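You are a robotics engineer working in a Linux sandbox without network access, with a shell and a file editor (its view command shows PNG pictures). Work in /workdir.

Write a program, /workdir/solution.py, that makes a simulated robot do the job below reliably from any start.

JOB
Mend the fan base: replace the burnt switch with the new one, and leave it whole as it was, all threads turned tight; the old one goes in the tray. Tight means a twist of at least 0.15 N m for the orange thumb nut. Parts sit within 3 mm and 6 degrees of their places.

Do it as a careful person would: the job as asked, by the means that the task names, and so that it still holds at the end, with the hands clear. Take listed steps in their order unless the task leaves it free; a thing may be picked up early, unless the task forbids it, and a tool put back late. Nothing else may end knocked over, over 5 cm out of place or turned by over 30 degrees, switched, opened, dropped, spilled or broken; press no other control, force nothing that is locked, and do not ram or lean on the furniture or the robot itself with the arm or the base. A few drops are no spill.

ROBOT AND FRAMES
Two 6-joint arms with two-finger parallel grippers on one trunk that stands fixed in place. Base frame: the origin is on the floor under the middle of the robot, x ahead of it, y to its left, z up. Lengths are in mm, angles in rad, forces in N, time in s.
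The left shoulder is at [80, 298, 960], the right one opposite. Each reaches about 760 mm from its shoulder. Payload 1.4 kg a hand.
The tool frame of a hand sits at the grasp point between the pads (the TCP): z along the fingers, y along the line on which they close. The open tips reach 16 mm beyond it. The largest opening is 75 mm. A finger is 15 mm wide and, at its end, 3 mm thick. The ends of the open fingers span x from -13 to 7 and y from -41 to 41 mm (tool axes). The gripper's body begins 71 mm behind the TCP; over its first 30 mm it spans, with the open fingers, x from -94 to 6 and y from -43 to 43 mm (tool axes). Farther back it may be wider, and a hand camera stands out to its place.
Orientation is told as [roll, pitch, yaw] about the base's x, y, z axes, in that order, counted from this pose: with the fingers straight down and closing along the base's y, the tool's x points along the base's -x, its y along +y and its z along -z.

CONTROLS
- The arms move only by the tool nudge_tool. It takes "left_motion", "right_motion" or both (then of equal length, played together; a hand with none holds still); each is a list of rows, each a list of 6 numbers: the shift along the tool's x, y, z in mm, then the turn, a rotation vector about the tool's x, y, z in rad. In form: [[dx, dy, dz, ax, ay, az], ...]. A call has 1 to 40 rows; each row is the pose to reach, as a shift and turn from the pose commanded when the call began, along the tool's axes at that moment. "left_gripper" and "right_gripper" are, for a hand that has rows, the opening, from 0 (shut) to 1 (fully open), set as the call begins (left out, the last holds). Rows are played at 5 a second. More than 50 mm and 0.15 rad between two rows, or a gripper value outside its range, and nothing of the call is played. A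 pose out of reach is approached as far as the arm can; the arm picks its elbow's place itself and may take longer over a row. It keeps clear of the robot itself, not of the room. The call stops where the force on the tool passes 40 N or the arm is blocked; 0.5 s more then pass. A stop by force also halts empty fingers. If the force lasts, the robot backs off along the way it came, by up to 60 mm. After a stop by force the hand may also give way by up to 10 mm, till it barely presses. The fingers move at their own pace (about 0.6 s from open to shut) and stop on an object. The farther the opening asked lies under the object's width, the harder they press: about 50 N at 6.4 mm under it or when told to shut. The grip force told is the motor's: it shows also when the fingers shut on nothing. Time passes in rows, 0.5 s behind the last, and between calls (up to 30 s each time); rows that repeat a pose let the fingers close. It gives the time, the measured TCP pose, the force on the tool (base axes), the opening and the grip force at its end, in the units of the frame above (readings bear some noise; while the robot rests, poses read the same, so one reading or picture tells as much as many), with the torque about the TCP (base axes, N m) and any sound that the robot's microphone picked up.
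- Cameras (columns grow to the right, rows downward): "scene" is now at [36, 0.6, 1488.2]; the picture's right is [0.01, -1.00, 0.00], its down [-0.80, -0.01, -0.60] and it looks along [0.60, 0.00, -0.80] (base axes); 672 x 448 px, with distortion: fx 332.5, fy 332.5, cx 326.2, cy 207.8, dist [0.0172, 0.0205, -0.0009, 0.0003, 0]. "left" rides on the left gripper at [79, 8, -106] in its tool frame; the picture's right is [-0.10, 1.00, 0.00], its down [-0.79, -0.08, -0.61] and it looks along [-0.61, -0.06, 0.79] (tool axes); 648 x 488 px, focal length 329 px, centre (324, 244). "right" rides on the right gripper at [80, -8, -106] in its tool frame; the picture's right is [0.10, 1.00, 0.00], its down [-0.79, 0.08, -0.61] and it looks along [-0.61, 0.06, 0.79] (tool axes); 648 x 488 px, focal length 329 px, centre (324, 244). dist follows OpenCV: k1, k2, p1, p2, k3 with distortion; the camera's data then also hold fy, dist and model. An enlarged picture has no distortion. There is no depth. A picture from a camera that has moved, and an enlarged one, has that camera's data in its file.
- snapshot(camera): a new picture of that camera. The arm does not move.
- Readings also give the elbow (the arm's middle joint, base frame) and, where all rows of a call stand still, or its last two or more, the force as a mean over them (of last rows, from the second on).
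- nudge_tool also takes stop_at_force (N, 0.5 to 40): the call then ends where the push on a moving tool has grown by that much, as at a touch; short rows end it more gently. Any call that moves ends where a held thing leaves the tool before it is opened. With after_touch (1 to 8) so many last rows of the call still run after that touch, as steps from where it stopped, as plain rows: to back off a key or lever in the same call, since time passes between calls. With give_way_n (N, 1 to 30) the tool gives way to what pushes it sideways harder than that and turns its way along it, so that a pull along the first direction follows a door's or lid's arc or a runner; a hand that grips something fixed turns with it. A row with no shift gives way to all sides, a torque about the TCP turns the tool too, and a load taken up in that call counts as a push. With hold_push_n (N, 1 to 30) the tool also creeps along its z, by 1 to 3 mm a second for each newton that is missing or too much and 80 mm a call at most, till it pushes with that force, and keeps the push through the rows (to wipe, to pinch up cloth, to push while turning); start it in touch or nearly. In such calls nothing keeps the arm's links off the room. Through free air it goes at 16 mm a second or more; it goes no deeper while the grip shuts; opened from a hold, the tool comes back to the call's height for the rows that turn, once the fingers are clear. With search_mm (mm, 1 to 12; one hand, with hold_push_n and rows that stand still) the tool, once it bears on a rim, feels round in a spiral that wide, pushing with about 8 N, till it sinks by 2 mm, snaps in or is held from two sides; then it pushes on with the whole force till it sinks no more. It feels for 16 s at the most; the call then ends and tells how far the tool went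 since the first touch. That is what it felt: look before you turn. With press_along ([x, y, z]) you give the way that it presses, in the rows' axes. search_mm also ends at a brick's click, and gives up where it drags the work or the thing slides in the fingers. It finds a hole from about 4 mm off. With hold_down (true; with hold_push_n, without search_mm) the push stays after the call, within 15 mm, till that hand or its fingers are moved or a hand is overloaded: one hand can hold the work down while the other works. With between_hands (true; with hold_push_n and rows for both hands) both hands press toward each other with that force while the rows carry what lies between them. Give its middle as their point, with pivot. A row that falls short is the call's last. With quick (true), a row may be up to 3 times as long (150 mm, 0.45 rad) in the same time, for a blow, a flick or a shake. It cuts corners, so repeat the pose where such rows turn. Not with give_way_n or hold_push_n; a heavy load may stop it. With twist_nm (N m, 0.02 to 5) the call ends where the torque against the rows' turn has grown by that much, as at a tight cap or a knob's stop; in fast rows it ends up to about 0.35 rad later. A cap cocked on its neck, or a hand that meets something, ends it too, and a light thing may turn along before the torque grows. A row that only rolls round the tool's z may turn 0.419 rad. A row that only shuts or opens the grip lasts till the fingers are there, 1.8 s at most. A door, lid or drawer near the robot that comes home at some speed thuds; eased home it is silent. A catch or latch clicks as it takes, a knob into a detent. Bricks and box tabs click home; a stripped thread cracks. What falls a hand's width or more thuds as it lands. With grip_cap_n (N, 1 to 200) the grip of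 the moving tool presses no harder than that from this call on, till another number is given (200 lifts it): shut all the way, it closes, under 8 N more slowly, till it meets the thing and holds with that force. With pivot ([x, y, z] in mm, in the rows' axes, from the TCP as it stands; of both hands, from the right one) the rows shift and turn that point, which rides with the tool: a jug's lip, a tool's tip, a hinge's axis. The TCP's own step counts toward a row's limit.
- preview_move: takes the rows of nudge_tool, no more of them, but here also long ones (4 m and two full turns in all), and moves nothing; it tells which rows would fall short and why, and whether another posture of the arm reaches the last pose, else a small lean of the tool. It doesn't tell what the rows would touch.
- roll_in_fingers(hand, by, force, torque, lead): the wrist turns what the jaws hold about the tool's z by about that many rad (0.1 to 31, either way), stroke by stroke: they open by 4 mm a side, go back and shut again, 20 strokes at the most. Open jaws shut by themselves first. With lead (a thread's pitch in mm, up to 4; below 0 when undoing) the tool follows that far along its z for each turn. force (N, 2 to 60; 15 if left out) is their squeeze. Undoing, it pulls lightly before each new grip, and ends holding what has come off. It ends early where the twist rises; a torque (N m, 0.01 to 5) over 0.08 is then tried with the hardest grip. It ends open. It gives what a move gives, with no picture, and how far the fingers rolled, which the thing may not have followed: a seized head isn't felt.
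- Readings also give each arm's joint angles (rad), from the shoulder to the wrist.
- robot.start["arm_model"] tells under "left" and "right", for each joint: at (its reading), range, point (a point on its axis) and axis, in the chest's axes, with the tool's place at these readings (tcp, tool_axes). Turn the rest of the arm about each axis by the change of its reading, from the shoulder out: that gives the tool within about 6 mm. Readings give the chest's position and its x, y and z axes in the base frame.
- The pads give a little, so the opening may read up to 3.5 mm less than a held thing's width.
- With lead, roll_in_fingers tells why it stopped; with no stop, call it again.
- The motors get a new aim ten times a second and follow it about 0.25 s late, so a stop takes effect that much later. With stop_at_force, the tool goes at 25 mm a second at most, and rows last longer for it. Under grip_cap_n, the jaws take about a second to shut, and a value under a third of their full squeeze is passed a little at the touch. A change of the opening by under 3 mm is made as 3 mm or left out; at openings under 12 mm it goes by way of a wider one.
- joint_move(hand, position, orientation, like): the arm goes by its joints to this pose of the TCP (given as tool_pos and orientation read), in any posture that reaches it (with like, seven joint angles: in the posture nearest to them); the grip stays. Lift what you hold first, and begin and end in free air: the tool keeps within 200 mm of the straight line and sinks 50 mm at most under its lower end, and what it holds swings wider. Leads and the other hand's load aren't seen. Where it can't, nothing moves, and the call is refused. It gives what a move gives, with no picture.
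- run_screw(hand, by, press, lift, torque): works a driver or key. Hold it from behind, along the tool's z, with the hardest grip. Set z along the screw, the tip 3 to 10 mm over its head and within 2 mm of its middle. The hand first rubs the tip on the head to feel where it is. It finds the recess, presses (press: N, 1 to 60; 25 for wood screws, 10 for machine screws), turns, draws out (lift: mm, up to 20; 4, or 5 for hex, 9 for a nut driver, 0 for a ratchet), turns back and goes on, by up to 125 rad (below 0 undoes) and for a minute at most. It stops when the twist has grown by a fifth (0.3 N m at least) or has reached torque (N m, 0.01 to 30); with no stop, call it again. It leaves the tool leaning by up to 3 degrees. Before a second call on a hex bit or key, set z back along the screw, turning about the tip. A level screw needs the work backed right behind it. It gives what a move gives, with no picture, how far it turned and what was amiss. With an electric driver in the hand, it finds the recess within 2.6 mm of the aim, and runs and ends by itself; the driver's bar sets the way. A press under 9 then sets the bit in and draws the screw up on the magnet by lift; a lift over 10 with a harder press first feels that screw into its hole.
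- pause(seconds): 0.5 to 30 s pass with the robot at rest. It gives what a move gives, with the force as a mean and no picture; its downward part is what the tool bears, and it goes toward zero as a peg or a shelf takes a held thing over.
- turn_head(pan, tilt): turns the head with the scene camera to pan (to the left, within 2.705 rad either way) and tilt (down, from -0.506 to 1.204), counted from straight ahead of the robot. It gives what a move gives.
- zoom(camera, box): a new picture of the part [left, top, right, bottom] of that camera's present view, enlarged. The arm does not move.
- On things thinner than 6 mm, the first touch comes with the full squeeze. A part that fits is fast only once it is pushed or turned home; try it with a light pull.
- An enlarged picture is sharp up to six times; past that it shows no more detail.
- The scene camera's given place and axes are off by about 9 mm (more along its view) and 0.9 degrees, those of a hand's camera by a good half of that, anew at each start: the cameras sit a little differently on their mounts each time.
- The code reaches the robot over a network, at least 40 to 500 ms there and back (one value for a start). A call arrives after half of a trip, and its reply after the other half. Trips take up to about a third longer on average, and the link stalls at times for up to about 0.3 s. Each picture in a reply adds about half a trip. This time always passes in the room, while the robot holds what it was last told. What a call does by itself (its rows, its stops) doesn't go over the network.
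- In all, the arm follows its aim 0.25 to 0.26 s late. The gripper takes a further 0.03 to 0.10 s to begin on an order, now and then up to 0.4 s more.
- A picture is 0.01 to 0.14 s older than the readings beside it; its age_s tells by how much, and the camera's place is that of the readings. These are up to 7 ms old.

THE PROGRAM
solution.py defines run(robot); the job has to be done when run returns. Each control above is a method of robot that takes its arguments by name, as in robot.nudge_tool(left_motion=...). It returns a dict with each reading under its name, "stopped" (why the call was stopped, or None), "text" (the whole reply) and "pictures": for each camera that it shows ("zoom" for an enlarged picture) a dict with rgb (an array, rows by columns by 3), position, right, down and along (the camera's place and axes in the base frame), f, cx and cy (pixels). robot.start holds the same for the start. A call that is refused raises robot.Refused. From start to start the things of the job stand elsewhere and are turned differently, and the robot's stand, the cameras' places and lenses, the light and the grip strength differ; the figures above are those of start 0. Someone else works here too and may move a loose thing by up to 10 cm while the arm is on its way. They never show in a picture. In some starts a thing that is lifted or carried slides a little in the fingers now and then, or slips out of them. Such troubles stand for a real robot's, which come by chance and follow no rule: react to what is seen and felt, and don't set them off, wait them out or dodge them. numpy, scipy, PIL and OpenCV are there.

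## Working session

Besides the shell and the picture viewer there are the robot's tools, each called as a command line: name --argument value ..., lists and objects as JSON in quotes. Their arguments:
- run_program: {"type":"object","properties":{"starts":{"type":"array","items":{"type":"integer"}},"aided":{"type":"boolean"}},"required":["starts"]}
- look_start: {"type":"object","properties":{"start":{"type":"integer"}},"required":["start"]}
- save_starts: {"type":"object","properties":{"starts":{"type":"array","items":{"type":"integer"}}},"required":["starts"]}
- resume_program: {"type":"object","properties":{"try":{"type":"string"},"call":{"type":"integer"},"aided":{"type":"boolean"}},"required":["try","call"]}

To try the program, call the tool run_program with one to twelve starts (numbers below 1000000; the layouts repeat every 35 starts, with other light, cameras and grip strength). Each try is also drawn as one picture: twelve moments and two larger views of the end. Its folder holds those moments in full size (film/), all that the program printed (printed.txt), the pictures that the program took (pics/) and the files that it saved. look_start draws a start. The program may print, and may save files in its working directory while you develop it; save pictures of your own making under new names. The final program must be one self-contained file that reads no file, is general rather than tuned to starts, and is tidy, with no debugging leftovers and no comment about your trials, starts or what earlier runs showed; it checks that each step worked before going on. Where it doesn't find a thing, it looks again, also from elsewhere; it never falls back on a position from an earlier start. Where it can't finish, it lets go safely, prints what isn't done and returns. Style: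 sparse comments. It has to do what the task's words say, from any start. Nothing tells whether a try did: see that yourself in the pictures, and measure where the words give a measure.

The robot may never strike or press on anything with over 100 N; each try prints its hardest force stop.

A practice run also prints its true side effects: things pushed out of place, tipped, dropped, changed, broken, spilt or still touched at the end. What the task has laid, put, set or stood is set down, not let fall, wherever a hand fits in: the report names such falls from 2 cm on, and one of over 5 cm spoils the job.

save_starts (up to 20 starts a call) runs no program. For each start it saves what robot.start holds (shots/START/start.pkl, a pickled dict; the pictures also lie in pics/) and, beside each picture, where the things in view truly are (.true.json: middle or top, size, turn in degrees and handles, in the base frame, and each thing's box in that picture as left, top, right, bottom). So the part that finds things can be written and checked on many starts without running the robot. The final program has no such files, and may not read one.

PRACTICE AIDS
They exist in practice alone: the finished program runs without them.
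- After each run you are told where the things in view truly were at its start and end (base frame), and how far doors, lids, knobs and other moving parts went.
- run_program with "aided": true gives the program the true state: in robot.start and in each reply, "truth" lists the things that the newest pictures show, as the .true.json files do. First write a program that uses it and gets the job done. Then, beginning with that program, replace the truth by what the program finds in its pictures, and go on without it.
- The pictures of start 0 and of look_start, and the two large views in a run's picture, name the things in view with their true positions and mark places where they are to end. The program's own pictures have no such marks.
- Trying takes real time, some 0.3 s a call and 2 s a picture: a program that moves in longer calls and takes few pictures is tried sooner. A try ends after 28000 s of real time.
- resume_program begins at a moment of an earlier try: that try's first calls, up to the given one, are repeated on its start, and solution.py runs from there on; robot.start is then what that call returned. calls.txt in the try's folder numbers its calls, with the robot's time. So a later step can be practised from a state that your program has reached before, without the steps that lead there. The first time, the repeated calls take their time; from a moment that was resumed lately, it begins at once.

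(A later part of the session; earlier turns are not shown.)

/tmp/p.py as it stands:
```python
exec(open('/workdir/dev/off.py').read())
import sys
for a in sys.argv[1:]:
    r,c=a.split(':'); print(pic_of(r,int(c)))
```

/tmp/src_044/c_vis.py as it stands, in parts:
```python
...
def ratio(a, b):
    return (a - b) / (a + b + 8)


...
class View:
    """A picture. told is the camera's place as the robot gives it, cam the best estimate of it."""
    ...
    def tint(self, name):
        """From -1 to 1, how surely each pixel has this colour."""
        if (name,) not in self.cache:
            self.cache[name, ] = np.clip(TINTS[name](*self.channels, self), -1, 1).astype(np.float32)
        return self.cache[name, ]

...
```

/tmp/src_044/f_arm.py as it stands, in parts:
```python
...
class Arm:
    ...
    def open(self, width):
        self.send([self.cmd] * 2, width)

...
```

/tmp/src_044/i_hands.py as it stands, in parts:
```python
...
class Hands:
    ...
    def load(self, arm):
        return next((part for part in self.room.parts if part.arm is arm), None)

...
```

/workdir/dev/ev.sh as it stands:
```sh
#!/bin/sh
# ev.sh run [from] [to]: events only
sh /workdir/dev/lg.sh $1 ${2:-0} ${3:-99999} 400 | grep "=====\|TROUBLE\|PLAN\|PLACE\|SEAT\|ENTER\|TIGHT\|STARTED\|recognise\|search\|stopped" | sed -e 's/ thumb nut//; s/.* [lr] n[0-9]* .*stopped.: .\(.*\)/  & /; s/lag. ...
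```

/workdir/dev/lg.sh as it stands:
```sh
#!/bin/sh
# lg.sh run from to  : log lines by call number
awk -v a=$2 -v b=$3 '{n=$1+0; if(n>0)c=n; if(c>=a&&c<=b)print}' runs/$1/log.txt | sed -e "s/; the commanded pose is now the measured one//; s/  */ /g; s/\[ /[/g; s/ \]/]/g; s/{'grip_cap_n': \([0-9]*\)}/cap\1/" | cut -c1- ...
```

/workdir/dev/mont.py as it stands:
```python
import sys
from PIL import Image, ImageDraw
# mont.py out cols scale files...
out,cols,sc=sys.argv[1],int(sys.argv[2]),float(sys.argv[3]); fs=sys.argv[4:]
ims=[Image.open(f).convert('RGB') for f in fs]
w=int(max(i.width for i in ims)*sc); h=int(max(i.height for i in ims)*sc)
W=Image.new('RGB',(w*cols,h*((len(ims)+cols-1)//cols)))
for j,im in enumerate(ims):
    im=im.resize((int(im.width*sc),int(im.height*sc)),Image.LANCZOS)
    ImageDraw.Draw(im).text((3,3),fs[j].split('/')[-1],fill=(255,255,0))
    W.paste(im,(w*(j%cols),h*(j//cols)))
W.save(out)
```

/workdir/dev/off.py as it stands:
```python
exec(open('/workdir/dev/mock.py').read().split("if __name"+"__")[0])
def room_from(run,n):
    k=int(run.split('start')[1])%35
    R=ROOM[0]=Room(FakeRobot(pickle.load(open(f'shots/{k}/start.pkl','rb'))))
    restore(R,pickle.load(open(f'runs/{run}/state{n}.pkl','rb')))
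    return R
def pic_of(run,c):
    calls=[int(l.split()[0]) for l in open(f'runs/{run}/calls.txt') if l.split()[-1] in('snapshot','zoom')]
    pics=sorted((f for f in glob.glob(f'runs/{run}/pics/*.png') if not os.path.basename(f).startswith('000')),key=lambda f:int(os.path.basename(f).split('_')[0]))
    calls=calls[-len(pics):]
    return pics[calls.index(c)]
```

```bash
cd /workdir; sh dev/lg.sh 045_start140 661 720 200 | cut -c1-230 | head -80; grep -h -A0 "ENTER cover" runs/04[45]*/log.txt | awk '{print}' | head -60
```

```text
 661 1062 l n1 [1.3 1.5 116.] lag [-1.9 -0.7 3.3] [0.1 0. -0.5] F [4.1 -1.7 7.9] M [0.42 0.37 -0.11] w 36.8 
 662 FELT [-0.6, 5.0, -5.4] stopped in row 4 (left hand): it sank and bears again, or is held from two sides
 664 likeness 0.22
 664 measure cover 0.67 94 change [0.2 -0.2 1.3] [-0.3 -2. -0.7] TRUE [2. 3. 108.] t4 err [0.4 0.3 -3.2]
 664 likeness 0.22
 665 FELT [1.2, 0.7, -3.2] None
 667 likeness 0.18
 667 measure cover 0.51 69 change [-1.2 0.4 -2.2] [-0.8 -1.4 -0.5] TRUE [2. 3. 107.] t4 err [0.2 0.2 -4.9]
 667 likeness 0.18
 667 ENTER cover [2.2 2.1 83.6] tilt 3.6 yaw 1.7 3.633051128116904
 668 1090 l n1 [2.1 6. 106.7] lag [-2.7 1.1 0.7] [0.1 0.7 -0.] F [-3.7 0.5 0.3] M [-0.05 -0.07 0.03] w 36.8 
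 669 1090 l n1 [1.8 5.5 106.1] lag [-3. 0.6 2.] [-0. 0.8 -0.] F [-4.5 1.4 2.2] M [-0.13 -0.07 0.01] w 36.8 
 670 1091 l n1 [1.7 4.8 106.1] lag [-3.1 -0.1 4.] [-0.1 1. -0.2] F [-1.2 0.2 3.5] M [-0.07 -0.05 0.01] w 36.8 
 671 1092 l n1 [1.6 4.7 105.6] lag [-3.1 -0.2 5.5] [-0.4 0.9 -0.2] F [-2.1 1.4 4.7] M [-0.13 -0.07 0.02] w 36.8 
 672 1093 l n1 [1.2 4.1 104.6] lag [-3.5 -0.8 6.5] [-0.7 1. -0.3] F [0.2 1.5 10.] M [0.11 0.15 0.] w 36.8 
 673 1094 l n1 [1.4 4.1 105.2] lag [-3.4 -1.5 3.] [-0.6 0.9 -0.3] F [-3.6 2.3 4.6] M [0.01 -0.37 0.23] w 36.8 
 674 1095 l n1 [1.6 4.8 105.8] lag [-1.7 -1.7 1.7] [-0.6 0.9 -0.3] F [3.6 -1.1 4.7] M [0.2 0.25 -0.01] w 36.8 
 675 1096 l n1 [1.7 5.5 106.8] lag [-3.1 -0.6 0.7] [-0.4 0.9 -0.2] F [-5.7 1.2 -1.9] M [-0.03 -0.03 0.07] w 36.8 
 676 1096 l n1 [1.5 4.9 106.1] lag [-0.9 -1.7 0.8] [-0.6 0.8 -0.3] F [3.7 -0.2 4.4] M [0.21 0.23 0.04] w 36.8 
 677 1099 l n2 g59 [1.4 4.7 106.1] lag [-1. -1.9 0.8] [-0.8 0.8 -0.1] F [0.5 0.1 0.3] M [0. 0. -0.01] w 58.9 
 678 1101 l n8 [7. 6.1 160.5] lag [2.2 0.6 -0.6] [0.3 -0.5 -0.1] F [-1.7 0. 0.] M [-0.03 -0.01 0.] w 58.9 
 679 sight fan base 0.49 94 change [-3.9 5.8 -9.7] [0.31 1.04 0.14]
 680 sight cover 0.36 63 change [2.5 -1.3 0.1] [0.72 0.5 -0.33]
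 680 likeness 0.23
 681 sight fan base 0.49 94 change [-0.1 0.4 -0.9] [0.04 0.1 -0.]
 682 sight fan base 0.46 96 change [-0.2 0.9 -1.1] [-0.05 0.15 0.05]
 683 1110 l n31 [-277.1 360.3 281.1] lag [1.1 0.9 -1.] [0. -0.6 0.5] F [-1.1 -1.1 -1.5] M [-0.03 0.01 0.04] w 58.9 
 685 REGISTER 0.6621880998080614 345 [-1.5 -0.3 0.]
 686 recognise cover 0.61 0.64 [5.5 1.9 85.6] tilt 4.4 yaw 2.3 TRUE [2. 3. 106.] t4 err [2.5 -0. -2.]
 686 SEAT cover False 0.0
 686 PLAN cover from [5.5 1.9 85.6] tilt 4.4 yaw 2.3 left width 37 59 roll -3 lean -23 cost 2.21 
 687 1120 l n31 g59 [4.7 6.1 172.2] lag [0.8 0.8 1.3] [0.6 -0.9 -0.5] F [-3.4 0.1 -0.4] M [0.01 -0.02 0.] w 58.9 
 688 sight fan base 0.69 98 change [1.2 2.3 0.2] [0.09 -0.18 0.19]
 689 sight cover 0.61 131 change [2.2 -11.4 8.2] [1.37 -3.22 0.61]
 689 likeness -0.0
 689 LOCATED cover [-1.9 11.1 77.9] tilt 4.6 yaw 1.8
 689 PLAN cover from [-1.9 11.1 77.9] tilt 4.6 yaw 1.8 left width 37 59 roll 0 lean -15 cost 2.74 
 690 1124 l n7 g59 [-0. 13.2 167.7] lag [1.8 -0.9 3.1] [-0.6 -0.6 -0.4] F [-1.8 0.3 -0.1] M [-0.01 -0.05 -0.02] w 58.9 
 691 sight fan base 0.56 108 change [-1.2 -0. -5.5] [0.48 0.49 -0.27]
 692 sight cover 0.67 115 change [1.5 0.5 5.8] [-0.19 -0.46 0.14]
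 692 likeness 0.0
 692 LOCATED cover [-4. 10.9 72.4] tilt 4.4 yaw 1.7
 693 1126 l n2 [-5. 13.9 148.6] lag [-1.3 0.1 2.5] [-0.3 0.3 -0.5] F [1.2 0.5 0.2] M [-0.01 0.02 0.] w 58.9 
 694 1126 l n1 [-4.5 13.3 147.] lag [-1.8 -0.4 3.8] [-0.2 0.2 -0.5] F [0.1 0.4 1.3] M [0.01 0.02 0.] w 58.9 
 695 1127 l n1 [-3.4 13.6 141.4] lag [-1.1 -0.5 4.1] [-0.2 0.2 -0.4] F [-0.1 -0.7 1.4] M [-0.04 -0.02 0.01] w 58.9 
 696 1128 l n1 [-4.1 13.5 136.9] lag [-1.5 -0.7 3.4] [-0.2 0.2 -0.4] F [0.1 0. 1.3] M [-0.01 -0.01 0.] w 58.9 
 697 sight fan base 0.55 107 change [-0.6 0. 1.] [-0.08 0.05 0.04]
 698 sight cover 0.65 78 change [3.1 0.2 -1.] [-0.86 1.35 -0.3]
 698 likeness 0.11
 698 LOCATED cover [-5.4 11.6 73.2] tilt 3.6 yaw 2.0
 699 1130 l n2 [-7. 13.3 132.6] lag [-2.5 -1.3 -1.8] [-0.6 1. -0.7] F [4.1 -0.2 0.6] M [-0.01 0.05 -0.03] w 58.9 
 700 1131 l n1 [-7.5 13.8 124.9] lag [-3.9 -1.4 -1.5] [-0.3 1.2 -0.7] F [4.7 0.1 0.2] M [-0.05 0.03 0.01] w 58.9 
 701 1132 l n1 [-4.7 14.5 124.1] lag [-2.5 -0.9 2.3] [-0.3 0.5 -0.4] F [-3.3 1. -1.] M [-0.05 -0.03 -0.03] w 58.9 
 702 1133 l n1 [-5.4 13.6 115.7] lag [-2.6 -1.5 3.4] [-0.3 0.5 -0.4] F [0.5 0.1 0.6] M [-0.04 0.03 0.] w 58.9 
 703 1134 l n1 [-4.9 13.8 107.2] lag [-1.9 -1.6 4.2] [-0.4 0.4 -0.4] F [-0.6 -0.8 1.] M [-0.01 0.03 0.02] w 58.9 
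 704 1134 l n1 [-6. 14.9 97.5] lag [-2.4 -0.7 3.3] [-0.3 0.5 -0.3] F [-1. 0.7 1.5] M [0.01 0.05 -0.04] w 58.9 
 705 1135 l n1 [-5.3 14.1 96.8] lag [-2. -1. 2.6] [-0.4 0.3 -0.4] F [-2.2 0.4 0.5] M [-0.02 0. -0.02] w 58.9 
 706 1136 l n1 [-5.3 14.1 96.7] lag [-1.8 -1.1 2.5] [-0.4 0.3 -0.4] F [-1.8 1. 0.8] M [0. 0.04 -0.04] w 58.9 
 707 1138 l n2 g0 [-4.9 14.5 96.6] lag [-1.4 -0.7 2.4] [-0.3 0. -0.3] F [-1.1 0.4 2.] M [0.51 0.4 -0.14] w 36.8 cap40 
 708 1139 l n1 [-4.5 14.6 97.6] lag [-1. -0.6 -1.6] [-0.2 0.1 -0.3] F [-2.4 0.8 -1.5] M [-0.01 -0.02 -0.06] w 36.8 
 709 1140 l n1 [-4.4 14.8 100.7] lag [-0.9 -0.4 -1.5] [-0.1 0.2 -0.3] F [-2.7 0.9 -2.2] M [0. 0.03 -0.03] w 36.8 
 710 1141 l n1 [-4.4 14.3 101.3] lag [-1. -0.9 -3.9] [-0.1 0.1 -0.3] F [-1.1 -0.7 -2.8] M [0.01 -0.05 -0.04] w 36.8 
 711 1142 l n1 [-4. 14.8 104.] lag [-0.6 -0.3 -4.2] [-0.1 0.2 -0.2] F [1.6 -0.6 -2.4] M [-0.04 0. -0.01] w 36.8 
 712 1144 l n7 [-3.6 15.1 147.4] lag [0.4 -0.1 -4.7] [0. 0.2 -0.2] F [2. 0.3 -1.8] M [-0.04 0. -0.05] w 36.8 
 713 likeness 0.17
 713 measure cover 0.74 93 change [-1.1 0.1 3.3] [-0.1 -0.1 -0.1] TRUE [2. 4. 155.] t4 err [-4.8 10. -15.8]
 713 likeness 0.17
 713 PLACE cover [0. 0. 80.] tilt 0.0 yaw 0.0 True
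 714 1147 l n8 [0.9 1.5 167.] lag [0.7 0.7 2.2] [0. -0.4 -0.2] F [-0.8 -0.1 -0.6] M [-0.03 0. -0.02] w 36.8 
 715 sight fan base 0.0 0 change [0. -0. 0.] [0. 0. -0.]
 716 likeness 0.1
 716 measure cover 0.72 92 change [0.7 0.1 0.1] [0. 0. -0.] TRUE [6. -9. 176.] t2 err [-4.4 8.7 -17.4]
 716 likeness 0.1
 717 REGISTER 0.8 240 [1.1 0.1 -0.3]
 717 above cover 0.2 48 [-1.9 -4.1 139.2] tilt 0.7 yaw 0.1 was [1.7 -0.3 140.1] tilt 0.5 yaw -0.2 TRUE [6. -9. 176.] t2 err [-8.1 4.9 -18.3]
 718 1149 l n2 [-2. 2.5 160.3] lag [-2.2 1. 1.2] [0. 0.4 -0.] F [-0.4 -0.2 -0.4] M [-0.04 0. -0.05] w 36.8 
 719 1150 l n1 [-1.1 2. 157.9] lag [-2.8 1.2 1.8] [0. 0.4 -0.] F [-2.6 0.5 -1.7] M [0.02 0.02 -0.05] w 36.8 
 720 1151 l n1 [-0.3 2. 154.] lag [-2.9 1.4 2.2] [0.1 0.3 -0.1] F [-0.8 -0.3 0.] M [-0.05 0. 0.01] w 36.8 
 642 ENTER cover [ 0.7  0.  78.4] tilt 0.5 yaw -0.1 -1.5900298492010734
--
 631 ENTER cover [-0.2  0.4 81. ] tilt 0.7 yaw -0.2 0.9711492699153723
--
 775 ENTER cover [ 0.7  0.4 80.5] tilt 0.4 yaw -0.1 0.5346314458950019
--
 557 ENTER cover [-0.8  1.6 81.8] tilt 0.4 yaw 0.2 1.801686579672264
--
 606 ENTER cover [ 0.3 -0.2 80. ] tilt 0.1 yaw 0.1 0.005795886207124568
--
 587 ENTER cover [ 0.5 -0.4 78.7] tilt 0.5 yaw -0.4 -1.3155894853448444
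--
 579 ENTER cover [-0.2 -0.3 79.5] tilt 0.3 yaw -0.4 -0.534602831458983
--
 474 ENTER cover [-0.1  0.1 77.4] tilt 0.3 yaw 0.1 -2.635778297789784
--
 534 ENTER cover [-0.8 -0.1 78.9] tilt 0.4 yaw -0.5 -1.0830469442031472
--
 598 ENTER cover [-0.4 -1.4 77.2] tilt 0.6 yaw -0.0 -2.835272958514679
--
 497 ENTER cover [-0.1  1.3 76.9] tilt 0.5 yaw 0.1 -3.1111158101981573
--
 571 ENTER cover [ 0.4 -0.2 78.9] tilt 0.3 yaw -0.0 -1.060941174255845
--
 516 ENTER cover [ 0.5  0.  77.4] tilt 0.3 yaw -0.3 -2.60908545710231
--
 548 ENTER cover [-0.1 -0.5 78.4] tilt 0.1 yaw -0.7 -1.560853309929712
--
 495 ENTER cover [-0.2  0.  79.5] tilt 0.6 yaw 0.1 -0.49767751156457507
--
 567 ENTER cover [-1.  -0.5 83.8] tilt 0.5 yaw 0.1 3.7772445238032333
--
 672 ENTER cover [ 0.1 -1.5 77.6] tilt 0.4 yaw -0.3 -2.447140270488262
--
 509 ENTER cover [ 0.2 -1.3 78.6] tilt 0.3 yaw -0.5 -1.377062101770889
--
 488 ENTER cover [ 0.2  0.5 79.4] tilt 0.1 yaw 0.1 -0.625070058330266
--
 583 ENTER cover [ 0.5 -1.  78.5] tilt 0.4 yaw -0.3 -1.5308636672932607
--
 667 ENTER cover [ 2.2  2.1 83.6] tilt 3.6 yaw 1.7 3.633051128116904
--
 760 ENTER cover [-4.2  9.1 69. ] tilt 3.5 yaw 1.1 -10.9740130605569
--
 828 ENTER cover [-0.2 12.2 81.7] tilt 1.4 yaw 0.2 1.7499723673987546
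--
 923 ENTER cover [-7.2  6.6 77.6] tilt 1.5 yaw 1.6 -2.4312184587547563
--
1017 ENTER cover [-10.3   9.5  76. ] tilt 1.9 yaw 1.0 -3.9983182104826938
--
1099 ENTER cover [-6.3  8.4 68.1] tilt 3.2 yaw 1.9 -11.873376550701096
--
 550 ENTER cover [ 0.7  1.1 94.3] tilt 2.5 yaw -1.0 14.286669441046342
--
 597 ENTER cover [-2.1 -2.9 82.1] tilt 0.5 yaw 0.1 2.093939559431533
--
 625 ENTER cover [ 0.2  0.1 80.2] tilt 0.6 yaw 0.2 0.1958534644905967
--
 593 ENTER cover [ 0.2 -0.1 77.3] tilt 0.3 yaw -0.0 -2.737781776973634
```

```bash
cd /workdir; sh dev/ev.sh 045_start136 2>/dev/null | grep -n "TROUBLE\|PLAN\|PLACE\|=====" | cut -c1-200 | tail -70
```

```text
1:===== 0 find the parts
6:===== 1 take off the near
7: 69 PLACE near [-28. 177.7 -0.5] tilt 0.0 yaw 30.5 True
8:===== 2 take off the far
9: 201 PLACE far [35.7 210.3 -0.5] tilt 0.0 yaw 60.5 True
10:===== 3 take off the cover
11: 220 PLAN cover from [0. 0. 80.] tilt 0.0 yaw 0.0 left width 37 59 roll 0 lean 0 cost 1.93 
12: 246 PLACE cover [-93.1 305.2 4.] tilt 0.0 yaw 0.5 True
13:===== 4 take out the battery
14: 265 PLAN battery from [0. 0. 63.] tilt 0.0 yaw 0.0 left width 30.6 52.6 roll 0 lean 0 cost 3.23 
15: 288 PLACE battery [-171.3 96.5 3.] tilt 0.0 yaw -179.5 True
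16:===== 5 put the burnt switch in the tray
17: 308 PLAN burnt switch from [-0. -4. 39.] tilt 0.0 yaw -90.0 left width 16.0 30.0 roll 0 lean 35 cost 2.13 
18: 326 PLACE burnt switch [-1.8 -264.4 11.1] tilt 0.0 yaw -32.5 True
29:===== 6 fit the new switch
30: 367 PLAN new switch from [-145.3 -110.7 8.2] tilt 90.0 yaw -60.1 right width 34.0 48.0 roll 0 lean 50 cost 5.36 stops
31: 376 PLAN new switch from [-140.3 -102.6 8.2] tilt 90.0 yaw -61.0 right width 34.0 48.0 roll 0 lean 50 cost 5.35 stops
32: 396 PLACE new switch [-157.2 -84.4 7.3] tilt 5.0 yaw 60.5 False
33: 414 PLAN new switch from [-159.3 -82. 7.1] tilt 0.0 yaw 60.5 left width 16.0 30.0 roll 0 lean 5 cost 0.32 
35: 420 PLAN new switch from [-198.7 3.4 8.2] tilt 90.0 yaw 64.9 left width 23.3 37.3 roll 0 lean 20 cost 9.33 stops
36: 440 PLACE new switch [-149.5 -41.2 9.2] tilt 90.0 yaw -94.5 False
37: 458 PLAN new switch from [-148.4 -40.4 8.2] tilt 90.0 yaw -89.2 right width 34.0 48.0 roll 0 lean 50 cost 5.38 stops
38: 481 PLACE new switch [-157. -100.4 7.3] tilt 5.0 yaw 60.5 False
39: 502 PLAN new switch from [-157.1 -99.2 7.1] tilt 0.0 yaw 60.3 left width 16.0 30.0 roll 0 lean 5 cost 0.31 
40: 522 PLACE new switch [-0. -4. 39.] tilt 0.0 yaw -90.0 True
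43:===== 7 put the battery back
44: 551 PLAN battery from [-169.7 98.8 3.] tilt 0.0 yaw -179.9 left width 30.6 52.6 roll 0 lean 0 cost 0.14 
45: 576 PLACE battery [0. 0. 63.] tilt 0.0 yaw 0.0 True
48:===== 8 put the cover back
49: 613 PLAN cover from [-92.4 305.2 4.] tilt 0.0 yaw 0.8 left width 37 59 roll 0 lean 0 cost 0.12 
50: 634 PLACE cover [0. 0. 80.] tilt 0.0 yaw 0.0 True
53:===== 9 screw on the near
54: 680 PLAN near from [-27.2 176.6 -0.5] tilt 0.0 yaw 31.0 left width 25.5 39.5 roll 0 lean -10 cost 0.25 
55: 699 PLACE near [-56. 68. 80.] tilt 0.0 yaw 64.0 True
57: 701 TROUBLE the left arm: stopped in row 12 (left hand): the held thing left the tool
63: 718 PLAN near from [-82.2 116.4 25.8] tilt 180.0 yaw 111.3 left width 25.5 39.5 roll 0 lean -15 cost 9.93 stops
64: 737 PLACE near [-93.8 289.4 15.3] tilt 172.5 yaw -44.3 False
65: 755 PLAN near from [-88.8 288. 13.8] tilt 180.0 yaw -8.8 left width 25.5 39.5 roll 0 lean -35 cost 6.63 stops
66: 759 TROUBLE the near is not to be seen from the hand
69: 772 PLAN near from [-83.5 287.3 13.8] tilt 180.0 yaw 14.0 left width 25.5 39.5 roll 0 lean -35 cost 6.66 stops
71: 777 TROUBLE the near is not to be seen from the hand
75: 791 PLAN near from [-83.2 287.3 13.8] tilt 180.0 yaw 161.8 left width 25.5 39.5 roll 0 lean -35 cost 8.16 stops
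77: 796 TROUBLE the near is not to be seen from the hand
79: 803 PLAN near from [44.3 207.6 -0.5] tilt 0.0 yaw 59.7 left width 25.5 39.5 roll 0 lean 20 cost 0.72 
80: 825 PLACE near [-56. 68. 80.] tilt 0.0 yaw 56.0 True
87:===== 10 screw on the far
88: 921 PLAN far from [37. 210.2 -0.5] tilt 0.0 yaw 61.9 left width 25.5 39.5 roll 0 lean 25 cost 0.66 
90: 926 TROUBLE the far is not to be seen from the hand
94: 941 PLAN far from [-84.1 287.1 13.8] tilt 180.0 yaw 135.0 left width 25.5 39.5 roll 0 lean -35 cost 7.58 stops
95: 945 TROUBLE the far is not to be seen from the hand
99: 959 PLAN far from [-84.4 287.1 13.8] tilt 180.0 yaw -153.4 left width 25.5 39.5 roll 0 lean -35 cost 9.07 stops
101: 964 TROUBLE the far is not to be seen from the hand
104: 977 PLAN far from [-84.1 287.2 13.8] tilt 180.0 yaw 116.6 left width 25.5 39.5 roll 0 lean -35 cost 10.57 stops
106: 982 TROUBLE the far is not to be seen from the hand
110: 996 PLAN far from [-84.1 287. 13.8] tilt 180.0 yaw -135.0 left width 25.5 39.5 roll 0 lean 0 cost 10.72 stops
111:1015 PLACE far [-76.5 225.6 14.3] tilt 177.5 yaw 15.8 False
112:1032 PLAN far from [-76.6 224.4 13.8] tilt 180.0 yaw 0.0 left width 25.5 39.5 roll 0 lean -35 cost 7.49 stops
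113:1051 PLACE far [-107.7 -361.3 13.] tilt 92.5 yaw -149.9 False
114:1061 TROUBLE the far did not meet the table where expected
115:1068 PLACE far [-91.3 -409.1 13.] tilt 92.5 yaw -149.9 False
116:1078 TROUBLE the far did not meet the table where expected
117:1088 PLACE far [-156.6 -72.7 13.] tilt 92.5 yaw -164.9 False
118:1105 PLAN far from [-159. -72.9 12.4] tilt 90.0 yaw -165.0 right width 25.5 39.5 roll -8 lean -30 cost 2.64 
119:1126 PLACE far [56. -68. 80.] tilt 0.0 yaw -8.0 True
124:1155 TROUBLE the right arm: stopped in row 1 (right hand): the force on the tool passed its limit at 40 N (the readings are f
126:1163 PLACE far [56. -68. 80.] tilt 0.0 yaw 0.0 True
128:1165 TROUBLE the right arm: stopped in row 3 (right hand): the force on the tool passed its limit at 45 N (the readings are f
130:1177 PLACE far [-155. -64. 1.7] tilt 10.0 yaw -59.5 False
```

```bash
cd /workdir; sh dev/ev.sh 045_start140 1095 1125 200 | cut -c1-200 | head -40
```

```text
1097 FELT [-3.3, 5.7, -32.7] stopped in row 4 (left hand): it sank and bears again, or is held from two sides
1099 ENTER cover [-6.3 8.4 68.1] tilt 3.2 yaw 1.9 -11.873376550701096
1108 SEAT cover True 0.0
===== 9 screw on the near
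1108 PLAN near from [-26. 177.2 -0.5] tilt 0.0 yaw 44.0 left width 25.5 39.5 roll 0 lean -10 cost 0.2 
1111 PLAN near from [-32.9 183.2 -0.5] tilt 0.0 yaw 45.6 left width 25.5 39.5 roll 0 lean -10 cost 0.15 
```

```bash
cd /workdir; sh dev/lg.sh 045_start136 755 760 200 | cut -c1-200; sh dev/lg.sh 045_start136 1051 1062 200 | cut -c1-220; sh dev/lg.sh 045_start136 1126 1180 200 | cut -c1-240; python /tmp/p.py 045_start136:758 045_start136:757 045_start136:759
```

```text
 755 sight near thumb nut 0.57 43 change [-3.5 0.8 -2.8] [-0.12 0.42 0.74]
 755 likeness 0.72
 755 hole -0.9 0.42
 755 LOCATED near thumb nut [-88.8 288. 13.8] tilt 180.0 yaw -8.8
 755 PLAN near thumb nut from [-88.8 288. 13.8] tilt 180.0 yaw -8.8 left width 25.5 39.5 roll 0 lean -35 cost 6.63 stops
 756 1287 l n14 g40 [-89. 278.5 49.1] lag [-2.3 -1.2 -2.8] [-0.6 0.2 0.4] F [2.1 -0.6 -1.4] M [-0.06 0.03 0.05] w 39.9 
 757 sight fan base 0.0 0 change [0. -0. 0.] [-0. 0. -0.]
 758 sight near thumb nut 0.46 22 change [0.6 -0.1 -2.9] [-0.23 0.14 -0.23]
 758 likeness 0.07
 759 sight fan base 0.0 0 change [0. 0. 0.] [-0. -0. 0.]
 759 TROUBLE the near thumb nut is not to be seen from the hand
 760 1289 l n2 g50 [-88.1 278.9 49.7] lag [-1.4 -0.8 -2.1] [-0.6 0. 0.3] F [1.2 0.1 -0.7] M [-0.02 -0.02 0.02] w 50.2 
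1051 likeness 0.29
1051 measure far thumb nut 0.79 34 change [1.1 0.2 1.2] [-0. -0.5 0.] TRUE [-78. 226. 33.] t180 err [1.8 -1.6 -0.5]
1051 likeness 0.29
1051 hole -1.0 0.51
1051 PLACE far thumb nut [-107.7 -361.3 13.] tilt 92.5 yaw -149.9 False
1052 1868 l n40 [-107.8 -357.1 49.8] lag [0.5 1.5 1.9] [-0.1 -0.1 0.8] F [-1.4 2.5 0.9] M [0. 0. 0.03] w 24.4 
1053 sight fan base 0.0 0 change [0. 0. 0.] [0. 0. 0.]
1054 likeness 0.84
1054 measure far thumb nut 0.71 29 change [-0.3 -0.1 0.5] [0. -0.3 -0.] TRUE [-103. -359. 30.] t93 err [-0. -6.7 9.5]
1054 likeness 0.84
1054 hole -1.0 0.38
1055 1870 l n2 [-108.7 -355.6 41.1] lag [-0.1 2.4 1.1] [0.3 0.1 0.9] F [0.4 0.5 0.6] M [0.01 0.01 0.03] w 24.4 
1056 1871 l n1 [-108.9 -356. 36.5] lag [-0.4 3.8 -0.6] [0.4 0.3 0.8] F [-1.2 3.2 1.7] M [0.04 0.02 0.01] w 24.4 
1057 1872 l n1 [-108.9 -357.8 34.2] lag [-0.7 3.5 -0.3] [0.3 0.2 0.6] F [-2.1 2.6 0.7] M [0.04 0.03 0.04] w 24.4 
1058 1872 l n1 [-107.8 -360.3 33.4] lag [0.2 1.2 2.1] [0.1 0.1 0.6] F [-2.7 4.7 3.6] M [0.07 0.07 0.01] w 24.4 
1059 1873 l n1 [-107.1 -361.3 33.4] lag [1.4 -1.4 3.7] [-0.4 -0.3 0.6] F [-1.2 2.1 5.8] M [0.07 0.04 0.05] w 24.4 
1060 1874 l n1 [-106.7 -360.9 33.3] lag [2.8 -3.3 5.3] [-1. -0.8 0.6] F [-1.4 0.6 6.5] M [0.06 -0.04 0.] w 24.4 
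1061 1875 l n1 [-105.6 -360.1 32.9] lag [5.2 -4.5 8.4] [-1.8 -1.2 0.9] F [-1.4 1.9 4.5] M [-0.01 -0.04 0.04] w 24.4 
1061 TROUBLE the far thumb nut did not meet the table where expected
1062 1876 l n2 g0 [-105.7 -360.1 32.9] lag [5.1 -4.5 8.4] [-1.8 -1.2 0.9] F [-0.6 1.3 2.9] M [0. -0.02 0.] w 24.4 cap40 
1126 likeness 0.66
1126 measure far thumb nut 0.85 41 change [1. 0.1 -0.1] [0.1 1.2 -0.1] TRUE [-160. -77. 36.] t90 err [-0.1 1. 1.6]
1126 likeness 0.66
1126 hole -0.08 1.03
1126 PLACE far thumb nut [56. -68. 80.] tilt 0.0 yaw -8.0 True
1127 1977 r n33 [50.4 -79.9 120.1] lag [-3.9 -1.3 -5.4] [-0.7 1. -0.2] F [-3.2 -1.7 -0.2] M [0.01 0.04 -0.03] w 25.1 
1128 sight fan base 0.86 175 change [-3.2 0.5 -0.6] [0.08 0.13 0.22]
1129 likeness 0.79
1129 measure far thumb nut 0.83 40 change [-0.3 -0. -0.7] [0.1 1.7 -0.1] TRUE [49. -69. 112.] t1 err [-0.3 -1. -0.2]
1129 likeness 0.79
1129 hole -0.12 0.99
1130 1979 r n2 [51.7 -78.9 112.5] lag [-2.6 -0.7 -4.1] [-1.2 0.1 -0.] F [-2.7 -1.3 0.7] M [-0.04 0.03 -0.04] w 25.1 
1131 1980 r n1 [54.6 -78.2 109.3] lag [-2.2 -0.9 -3.9] [-1.2 -0.2 -0.1] F [-2.7 0.1 1.2] M [-0.1 0.01 0.] w 25.1 
1132 1981 r n1 [53.8 -78.1 107.1] lag [-3. -0.9 -6.] [-1. 0.2 0.1] F [-3.5 -2.2 0.9] M [-0.04 0.01 -0.04] w 25.1 
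1133 1982 r n1 [54.4 -78.4 106.9] lag [-3.1 -1.4 -5.4] [-0.9 0.2 0.1] F [-3.6 -1.9 0.8] M [0. 0. 0.] w 25.1 
1134 sight fan base 0.61 55 change [-0.4 0.5 0.3] [0.01 -0.08 0.06]
1135 likeness 0.77
1135 measure far thumb nut 0.87 41 change [-0. -0.1 -0.] [-0. -0. 0.] TRUE [55. -66. 100.] t3 err [0.5 -2.3 -0.4]
1135 likeness 0.77
1135 hole -0.12 0.95
1136 1983 r n1 [54. -78.1 105.2] lag [-3.4 -1.1 -5.2] [-0.9 0.2 0.1] F [-2.5 -1.1 1.] M [-0.05 0. -0.03] w 25.1 
1137 1984 r n1 [54.6 -77.5 104.2] lag [-3.1 -0.6 -4.2] [-0.7 0.1 0.3] F [-3.4 -1.7 0.4] M [-0.01 0.02 0.] w 25.1 
1138 1985 r n1 [54.4 -77.6 103.6] lag [-3.4 -0.6 -2.8] [-0.5 0.1 0.6] F [-3.8 -3.2 1.4] M [-0.04 0. 0.03] w 25.1 
1139 1986 r n1 [53.5 -76.2 103.2] lag [-4.4 0.8 -1.2] [-0.3 0.2 0.8] F [-0.4 -0.9 3.8] M [-0.08 0.02 -0.02] w 25.1 
1140 1987 r n1 [53.2 -76.2 102.8] lag [-4.7 0.8 0.3] [-0.1 0.4 0.9] F [-1.9 -2.1 3.8] M [-0.07 0.1 0.02] w 25.1 
1141 1988 r n1 [53.4 -76.1 102.4] lag [-4.5 0.8 1.9] [-0. 0.4 1.] F [-1.6 -2.7 5.5] M [-0.01 0.12 0.01] w 25.1 
1142 FELT [0.1, -1.1, -4.0] stopped in row 4 (right hand): it sank and bears again, or is held from two sides
1144 likeness 0.77
1144 measure far thumb nut 0.58 22 change [-1. 0.1 -0.7] [-0.1 -1.1 0.1] TRUE [56. -68. 94.] t0 err [-1. 0.7 0.6]
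1144 likeness 0.77
1144 hole -0.11 1.05
1144 ENTER far thumb nut [55. -66.8 87.4] tilt 4.4 yaw -5.8 7.429436094439211
1145 1999 r n1 [55.3 -79.1 100.4] lag [-1.6 -2.3 -4.8] [-1.1 0.4 -0.1] F [-2.9 -1.4 -0.7] M [-0.02 -0.23 -0.04] w 25.1 
1146 2000 r n1 [55.2 -79.1 99.9] lag [-1.8 -2.3 -3.3] [-1.1 0.5 -0.1] F [-2.6 -2.1 0.7] M [-0.1 -0.22 -0.08] w 25.1 
1147 2000 r n1 [55.2 -78.7 99.4] lag [-1.9 -1.9 -1.7] [-1. 0.5 -0.1] F [-1.5 -1.8 1.9] M [-0.14 -0.17 -0.08] w 25.1 
1148 2001 r n1 [54.8 -78.3 98.7] lag [-2.3 -1.5 -0.4] [-0.8 0.5 0.] F [-2.7 -3. 2.8] M [-0.19 -0.21 -0.18] w 25.1 
1149 2002 r n1 [54.5 -77.7 98.4] lag [-2.3 -1.4 1.2] [-0.5 0.6 0.2] F [-3.6 -2.2 3.8] M [-0.19 -0.16 -0.18] w 25.1 
1150 2003 r n1 [54.1 -77.5 98.2] lag [-2.8 -1.2 2.9] [-0.2 0.7 0.6] F [-2.8 -3.2 4.3] M [-0.17 -0.12 -0.22] w 25.1 
1151 2005 r n7 [47.4 -71.5 97.2] lag [-2.7 0.3 2.] [-1.4 -0. 2.2] F [-19.7 -14.3 16.1] M [-0.19 -0.01 0.07] w 24.8 
1151 STARTED [55.7 -64.7 84.5] tilt 4.2 yaw -51.7
1152 2006 r n1 [47.2 -73.2 102.5] lag [4.1 3.6 1.5] [0.7 -2.1 0.5] F [25. 18.5 -14.8] M [0. -0.07 0.03] w 24.8 
1153 2007 r n1 [49.1 -73.7 97.1] lag [-3.1 -3.5 1.3] [-1.4 0.5 0.3] F [-25.3 -19.4 16.8] M [-0.11 0.07 0.06] w 24.8 
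1154 2008 r n1 [47.4 -73.5 101.5] lag [4.3 3.7 -0.3] [0.8 -2.3 0.3] F [14.8 11.7 -10.6] M [0.01 -0.03 0.02] w 24.8 {'stopped': 'stopped in row 1 (right hand): the force on the tool passed its limit at
1155 TROUBLE the right arm: stopped in row 1 (right hand): the force on the tool passed its limit at 40 N (the readings are from after the stop)
1156 2010 r n2 g0 [47.5 -73.6 100.6] lag [0.1 -0.1 -0.9] [0. 0. 0.] F [9.5 7.2 -6.9] M [-0.03 -0.03 0.] w 24.8 cap40 {'stops so far': '1, the hardest at 40 N'}
1157 2011 r n1 [47.9 -73.5 102.2] lag [0.5 0. -4.3] [0.1 -0.1 -0.] F [9.8 7.6 -8.7] M [0.08 -0.15 0.] w 24.8 {'stops so far': '1, the hardest at 40 N'}
1158 2012 r n1 [48. -73.9 103.3] lag [0.6 -0.5 -6.2] [0. -0.1 0.] F [14.4 11. -11.1] M [0. -0.3 0.01] w 24.8 {'stops so far': '1, the hardest at 40 N'}
1159 2013 r n1 [48. -73.6 104.3] lag [0.6 -0.2 -8.2] [-0.1 -0.2 0.1] F [17.4 13.6 -13.6] M [0.22 -0.2 -0.04] w 24.8 {'stops so far': '1, the hardest at 40 N'}
1160 2013 r n1 [47.8 -72.8 104.9] lag [0.4 0.7 -10.6] [-0.2 -0. 0.1] F [19. 14.8 -16.2] M [0.19 -0.32 -0.02] w 24.8 {'stops so far': '1, the hardest at 40 N'}
1161 2014 r n1 [47.8 -73.6 106.] lag [0.4 -0.1 -12.5] [-0.2 -0. 0.1] F [26.9 19.6 -21.] M [0.19 -0.26 -0.02] w 24.8 {'stops so far': '1, the hardest at 40 N'}
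1162 2015 r n1 [47.1 -73.3 102.4] lag [0. 0.4 -19.3] [-0.6 0.4 0.2] F [17.3 12.9 -12.] M [0.09 -0.05 0.] w 24.8 {'stopped': 'stopped in row 1 (right hand): the force on the tool passed its limit at 40
1163 PLACE far thumb nut [56. -68. 80.] tilt 0.0 yaw 0.0 True
1164 2026 r n20 [44.3 -75.3 105.1] lag [-19.4 1.4 -4.9] [11.4 2.3 -52.7] F [7. 5.5 -3.8] M [-0.03 0.03 -0.03] w 24.4 {'stopped': 'stopped in row 3 (right hand): the force on the tool passed its limit 
1165 TROUBLE the right arm: stopped in row 3 (right hand): the force on the tool passed its limit at 45 N (the readings are from after the stop)
1166 2028 r n2 g0 [44.2 -75.1 103.9] lag [-0.2 0.1 -1.1] [0.2 -0.1 0.1] F [-1. -0.9 -1.2] M [0.15 -0.08 0.01] w 24.4 cap40 {'stops so far': '3, the hardest at 45 N'}
1167 2029 r n1 [44.8 -75.4 105.4] lag [0.5 -0.2 -4.7] [0.1 -0. -0.] F [3.5 2.3 -4.6] M [0.15 -0.09 -0.01] w 24.4 {'stops so far': '3, the hardest at 45 N'}
1168 2030 r n1 [44.7 -75.6 106.4] lag [0.5 -0.3 -6.7] [0. 0.1 0.1] F [7.6 6.1 -8.2] M [0.14 -0.15 0.] w 24.4 {'stops so far': '3, the hardest at 45 N'}
1169 2031 r n1 [44.6 -75.5 107.5] lag [0.4 -0.2 -8.7] [-0. 0.2 0.1] F [11.6 8.5 -11.9] M [0.18 -0.17 -0.01] w 24.4 {'stops so far': '3, the hardest at 45 N'}
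1170 2031 r n1 [44.6 -75.4 108.3] lag [0.4 0. -10.9] [-0.1 0.3 0.] F [15.9 10.9 -15.6] M [0.19 -0.22 -0.02] w 24.4 {'stops so far': '3, the hardest at 45 N'}
1171 2032 r n1 [44.5 -75.4 109.1] lag [0.4 0. -13.1] [-0.2 0.3 0.1] F [18.3 14.8 -17.9] M [0.15 -0.23 0.04] w 24.4 {'stops so far': '3, the hardest at 45 N'}
1172 2033 r n1 [43.7 -75.9 110.6] lag [-0.3 -0.4 -14.8] [-0.5 0.7 0.1] F [18.6 13.9 -18.2] M [0.15 -0.19 0.03] w 24.4 {'stops so far': '3, the hardest at 45 N'}
1173 2034 r n1 [42.7 -76.3 111.5] lag [-1.1 -0.7 -17.] [-0.7 1. 0.1] F [18.4 13.6 -18.2] M [0.17 -0.19 0.03] w 24.4 {'stops so far': '3, the hardest at 45 N'}
1174 2035 r n1 [41.5 -76.9 112.8] lag [-2.2 -1.1 -18.8] [-1. 1.3 0.1] F [19.1 13.1 -18.4] M [0.1 -0.17 -0.01] w 24.4 {'stops so far': '3, the hardest at 45 N'}
1175 2036 r n1 [41.4 -77.9 113.5] lag [-2.1 -2. -21.2] [-1.2 1.6 0.1] F [18.3 12.3 -19.] M [0.11 -0.16 0.01] w 24.4 {'stops so far': '3, the hardest at 45 N'}
1176 2036 r n1 [44. -76.3 132.] lag [-0.1 -0.9 -5.4] [-0.4 0.6 0.] F [0.3 0.1 -2.2] M [0.05 0.03 0.02] w 6.3 {'stopped': 'stopped in row 1 (right hand): the held thing left the tool', 'stops so far': 
1177 PLACE far thumb nut [-155. -64. 1.7] tilt 10.0 yaw -59.5 False
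1178 2052 r n27 [-160.9 -65.2 44.7] lag [0.3 2.3 3.5] [0.3 -0.5 0.7] F [-1.2 -1.7 1.] M [0.01 -0.03 0.02] w 0.0 {'stops so far': '3, the hardest at 45 N'}
1179 sight fan base 0.69 86 change [3.5 0.1 -0.6] [-0.1 0.1 0.18]
1180 measure far thumb nut 0.2 11 change [4.5 0. 3.5] [-0. 6.4 0.] TRUE [-56. 68. 88.] t0 err [-94.9 -128.9 -58.1]
runs/045_start136/pics/812_zoom.png
runs/045_start136/pics/811_left.png
runs/045_start136/pics/813_left.png
```

```bash
cd /workdir; python dev/mont.py /tmp/m1.png 2 1 runs/045_start136/pics/811_left.png runs/045_start136/pics/812_zoom.png; ls runs/045_start136/ov | grep -E "^075"; sh dev/lg.sh 045_start136 1180 1400 200 | grep -v " n[0-9]" | cut -c1-200 | head -50
```

```text
0754_sight.jpg
0755_sight.jpg
0758_sight.jpg
1180 measure far thumb nut 0.2 11 change [4.5 0. 3.5] [-0. 6.4 0.] TRUE [-56. 68. 88.] t0 err [-94.9 -128.9 -58.1]
1194 sight fan base 0.74 82 change [1.3 -1.6 -1.2] [-0.09 0.11 -0.14]
1195 sight far thumb nut 0.04 3 change [0.2 0.1 0.1] [0.01 -0. -0.04]
1196 sight fan base 0.75 83 change [0.2 0. -0.] [0.02 0.03 0.01]
1197 sight fan base 0.75 83 change [0. 0. 0.1] [0.02 0.03 0.01]
1200 REGISTER 0.7742663656884876 343 [-1.5 -0.3 0.7]
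1201 hole 0.77 1.0
1201 recognise far thumb nut 0.78 1.0 [53.3 -68.3 91.1] tilt 2.5 yaw -116.9 TRUE [56. -68. 94.] t0 err [-3. -0.2 4.2]
1203 sight fan base 0.83 153 change [-3.5 1.6 0.6] [0.49 0.36 -0.23]
1204 recognise far thumb nut 0.55 0.4 
1205 recognise far thumb nut 0.04 0.08 
1206 recognise far thumb nut 0.01 0.4 
1208 sight fan base 0.61 46 change [-2.3 -1.8 -2.1] [0.12 0.18 -0.14]
1210 sight fan base 0.91 49 change [0.6 1.9 0.] [-0.08 0.13 -0.11]
```

View /tmp/m1.png

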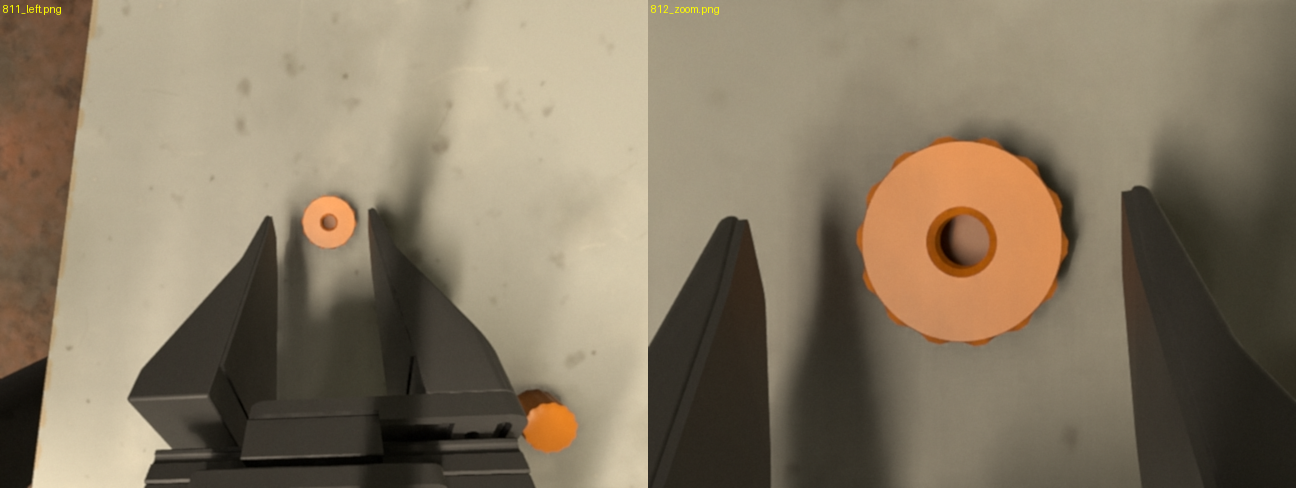

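```bash
cd /workdir; for f in runs/0[34]*/log.txt; do awk -v f=$f '/=====/{on=($0 ~ /cover back/); felt=0} on&&/FELT/{felt++} on&&/ENTER cover/{ if(felt) print f, felt, $0; felt=0}' $f; done | cut -c1-150; echo; grep -h "ENTER cover" runs/0[34]*/log.txt | wc -l
python - <<'P'
from PIL import Image
import numpy as np
for f,pts in [('runs/045_start136/pics/812_zoom.png',[(330,180),(260,240),(380,280),(500,100)]),('runs/045_start136/pics/811_left.png',[(330,205),(550,428),(30,100),(500,100)])]:
    im=np.array(Image.open(f).convert('RGB')).astype(float)
    print(np.percentile(im.max(2),85),[im[y-2:y+3,x-2:x+3].mean((0,1)).round() for x,y in pts])
P
```

```text
runs/032_start58/log.txt 1  550 ENTER cover [-0.5  0.8 79.9] tilt 0.2 yaw 0.1 -0.08245392218373127
runs/033_start36/log.txt 1  530 ENTER cover [-0.2 -4.9 83.6] tilt 0.1 yaw 0.0 3.6083780006612187
runs/033_start38/log.txt 1  579 ENTER cover [ 0.7  1.3 79.4] tilt 1.0 yaw 0.0 -0.6306321870911233
runs/033_start40/log.txt 1  582 ENTER cover [-15.1   0.4  96.2] tilt 7.6 yaw 3.0 16.16705272207298
runs/033_start43/log.txt 1  591 ENTER cover [ 1.5  1.3 77.6] tilt 1.6 yaw 0.5 -2.4353685915059486
runs/033_start48/log.txt 1  705 ENTER cover [ 0.4  3.  81.1] tilt 1.9 yaw 0.5 1.1072786761078532
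runs/033_start49/log.txt 1  630 ENTER cover [ 1.  -0.3 80.1] tilt 0.9 yaw -0.4 0.1037604047410241
runs/038_start52/log.txt 1  543 ENTER cover [-1.7 -2.2 82.5] tilt 1.4 yaw 0.0 2.515176988313101
runs/038_start60/log.txt 1  748 ENTER cover [ 0.7 -0.8 93.7] tilt 4.0 yaw 0.1 13.74252271417015
runs/038_start60/log.txt 1  775 ENTER cover [-0.5 -3.7 92.9] tilt 1.0 yaw -0.0 12.85160259807185
runs/038_start60/log.txt 1  806 ENTER cover [ 1.6  3.6 88. ] tilt 3.0 yaw 2.4 7.97275919982917
runs/038_start60/log.txt 1  857 ENTER cover [ 0.   1.8 90.2] tilt 3.2 yaw 2.7 10.182927172263817
runs/038_start60/log.txt 1  906 ENTER cover [ 0.4  3.8 87.3] tilt 3.3 yaw 2.4 7.336969601432202
runs/038_start60/log.txt 1  958 ENTER cover [ 4.6  4.1 91.9] tilt 0.2 yaw 4.7 11.939574092283578
runs/038_start60/log.txt 1 1025 ENTER cover [-0.4  0.9 94. ] tilt 2.9 yaw 0.2 13.956715961154941
runs/038_start60/log.txt 1 1045 ENTER cover [-0.7  2.2 93.9] tilt 3.6 yaw -0.0 13.915596122077659
runs/038_start60/log.txt 1 1078 ENTER cover [ 2.2  4.8 88.1] tilt 4.4 yaw 2.5 8.067295429739488
runs/038_start60/log.txt 1 1122 ENTER cover [-0.4  4.2 89.9] tilt 2.7 yaw 2.6 9.869521013881808
runs/038_start60/log.txt 1 1161 ENTER cover [-0.2  1.5 90.2] tilt 3.1 yaw 3.8 10.166503067605277
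runs/038_start60/log.txt 1 1218 ENTER cover [ 2.8  6.9 84.1] tilt 0.8 yaw 0.5 4.075545982786593
runs/041_start65/log.txt 1  557 ENTER cover [-2.7 -3.2 84.4] tilt 2.0 yaw 0.1 4.354061841242924
runs/041_start67/log.txt 1  509 ENTER cover [ 0.1 -1.4 81.6] tilt 1.4 yaw 0.1 1.6238624717794892
runs/041_start96/log.txt 1 1253 ENTER cover [ 1.5  1.9 80.4] tilt 0.2 yaw -0.3 0.42138357344811084
runs/043_start113/log.txt 1  560 ENTER cover [ 0.3  2.  80.8] tilt 1.5 yaw 0.4 0.7829079036047233
runs/043_start118/log.txt 2  558 ENTER cover [-2.6  2.7 87.9] tilt 5.7 yaw 1.2 7.864430859048639
runs/043_start119/log.txt 1  572 ENTER cover [-0.3 -1.8 80. ] tilt 1.8 yaw 0.3 0.005657801083202685
runs/044_start124/log.txt 1  557 ENTER cover [-0.8  1.6 81.8] tilt 0.4 yaw 0.2 1.801686579672264
runs/045_start135/log.txt 1  567 ENTER cover [-1.  -0.5 83.8] tilt 0.5 yaw 0.1 3.7772445238032333
runs/045_start140/log.txt 2  667 ENTER cover [ 2.2  2.1 83.6] tilt 3.6 yaw 1.7 3.633051128116904
runs/045_start140/log.txt 1  760 ENTER cover [-4.2  9.1 69. ] tilt 3.5 yaw 1.1 -10.9740130605569
runs/045_start140/log.txt 2  828 ENTER cover [-0.2 12.2 81.7] tilt 1.4 yaw 0.2 1.7499723673987546
runs/045_start140/log.txt 2  923 ENTER cover [-7.2  6.6 77.6] tilt 1.5 yaw 1.6 -2.4312184587547563
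runs/045_start140/log.txt 2 1017 ENTER cover [-10.3   9.5  76. ] tilt 1.9 yaw 1.0 -3.9983182104826938
runs/045_start140/log.txt 2 1099 ENTER cover [-6.3  8.4 68.1] tilt 3.2 yaw 1.9 -11.873376550701096
runs/045_start141/log.txt 2  550 ENTER cover [ 0.7  1.1 94.3] tilt 2.5 yaw -1.0 14.286669441046342
runs/045_start141/log.txt 1  597 ENTER cover [-2.1 -2.9 82.1] tilt 0.5 yaw 0.1 2.093939559431533

94
162.0 [array([222., 146.,  90.]), array([211., 145.,  95.]), array([212., 142.,  88.]), array([157., 147., 123.])]
204.0 [array([255., 171., 106.]), array([215., 122.,  37.]), array([119.,  87.,  65.]), array([199., 186., 159.])]
```

```bash
cd /workdir; cat > /tmp/t40.py <<'P'
exec(open('/workdir/dev/off.py').read())
rows=[]
files=sorted(glob.glob('shots/*/pics/000_*.png'))
import random; random.seed(1)
more=glob.glob('runs/04[245]*/pics/*.png'); random.shuffle(more); files+=more[:500]
for f in files:
    v=View(load(f)); r,g,b=v.channels
    old=v.tint('orange')>0
    new=np.min([ratio(g, b) - 0.15, ratio(r, g) - 0.13, r / v.white - 1.05], 0)>0
    extra=new&~ndimage.binary_dilation(old,iterations=3)
    rows.append((int(extra.sum()),int(old.sum()),f))
rows.sort(reverse=True)
for r in rows[:16]: print(r)
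print(np.percentile([r[0] for r in rows],[50,75,90,95]))
ims=[]
for n,_,f in rows[:12]:
    v=View(load(f)); r,g,b=v.channels
    old=v.tint('orange')>0
    new=np.min([ratio(g, b) - 0.15, ratio(r, g) - 0.13, r / v.white - 1.05], 0)>0
    im=v.rgb.copy(); im[new&~old]=(0,255,0); ims.append(cv2.resize(im,(400,300))[...,::-1])
cv2.imwrite('/tmp/m2.png',np.vstack([np.hstack(ims[i:i+4]) for i in (0,4,8)]))
P
python /tmp/t40.py
```

```text
(13582, 37059, 'runs/042_start104/pics/824_zoom.png')
(13557, 1759, 'runs/042_start103/pics/344_zoom.png')
(10197, 15639, 'runs/045_start132/pics/446_zoom.png')
(9693, 33593, 'runs/042_start103/pics/721_zoom.png')
(7856, 44261, 'runs/042_start109/pics/616_zoom.png')
(6257, 2071, 'runs/045_start138/pics/321_left.png')
(6225, 47729, 'runs/045_start133/pics/642_zoom.png')
(6094, 44048, 'runs/045_start134/pics/570_zoom.png')
(5496, 53701, 'runs/045_start143/pics/678_zoom.png')
(5413, 5625, 'runs/042_start108/pics/334_right.png')
(5232, 43481, 'runs/045_start143/pics/675_zoom.png')
(5105, 46491, 'runs/045_start138/pics/702_zoom.png')
(4200, 47122, 'runs/044_start130/pics/695_zoom.png')
(3995, 53183, 'runs/045_start132/pics/604_zoom.png')
(3872, 707, 'runs/042_start107/pics/000_right.png')
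(3774, 54870, 'runs/045_start138/pics/562_zoom.png')
[   0.    16.   735.4 1881. ]
```

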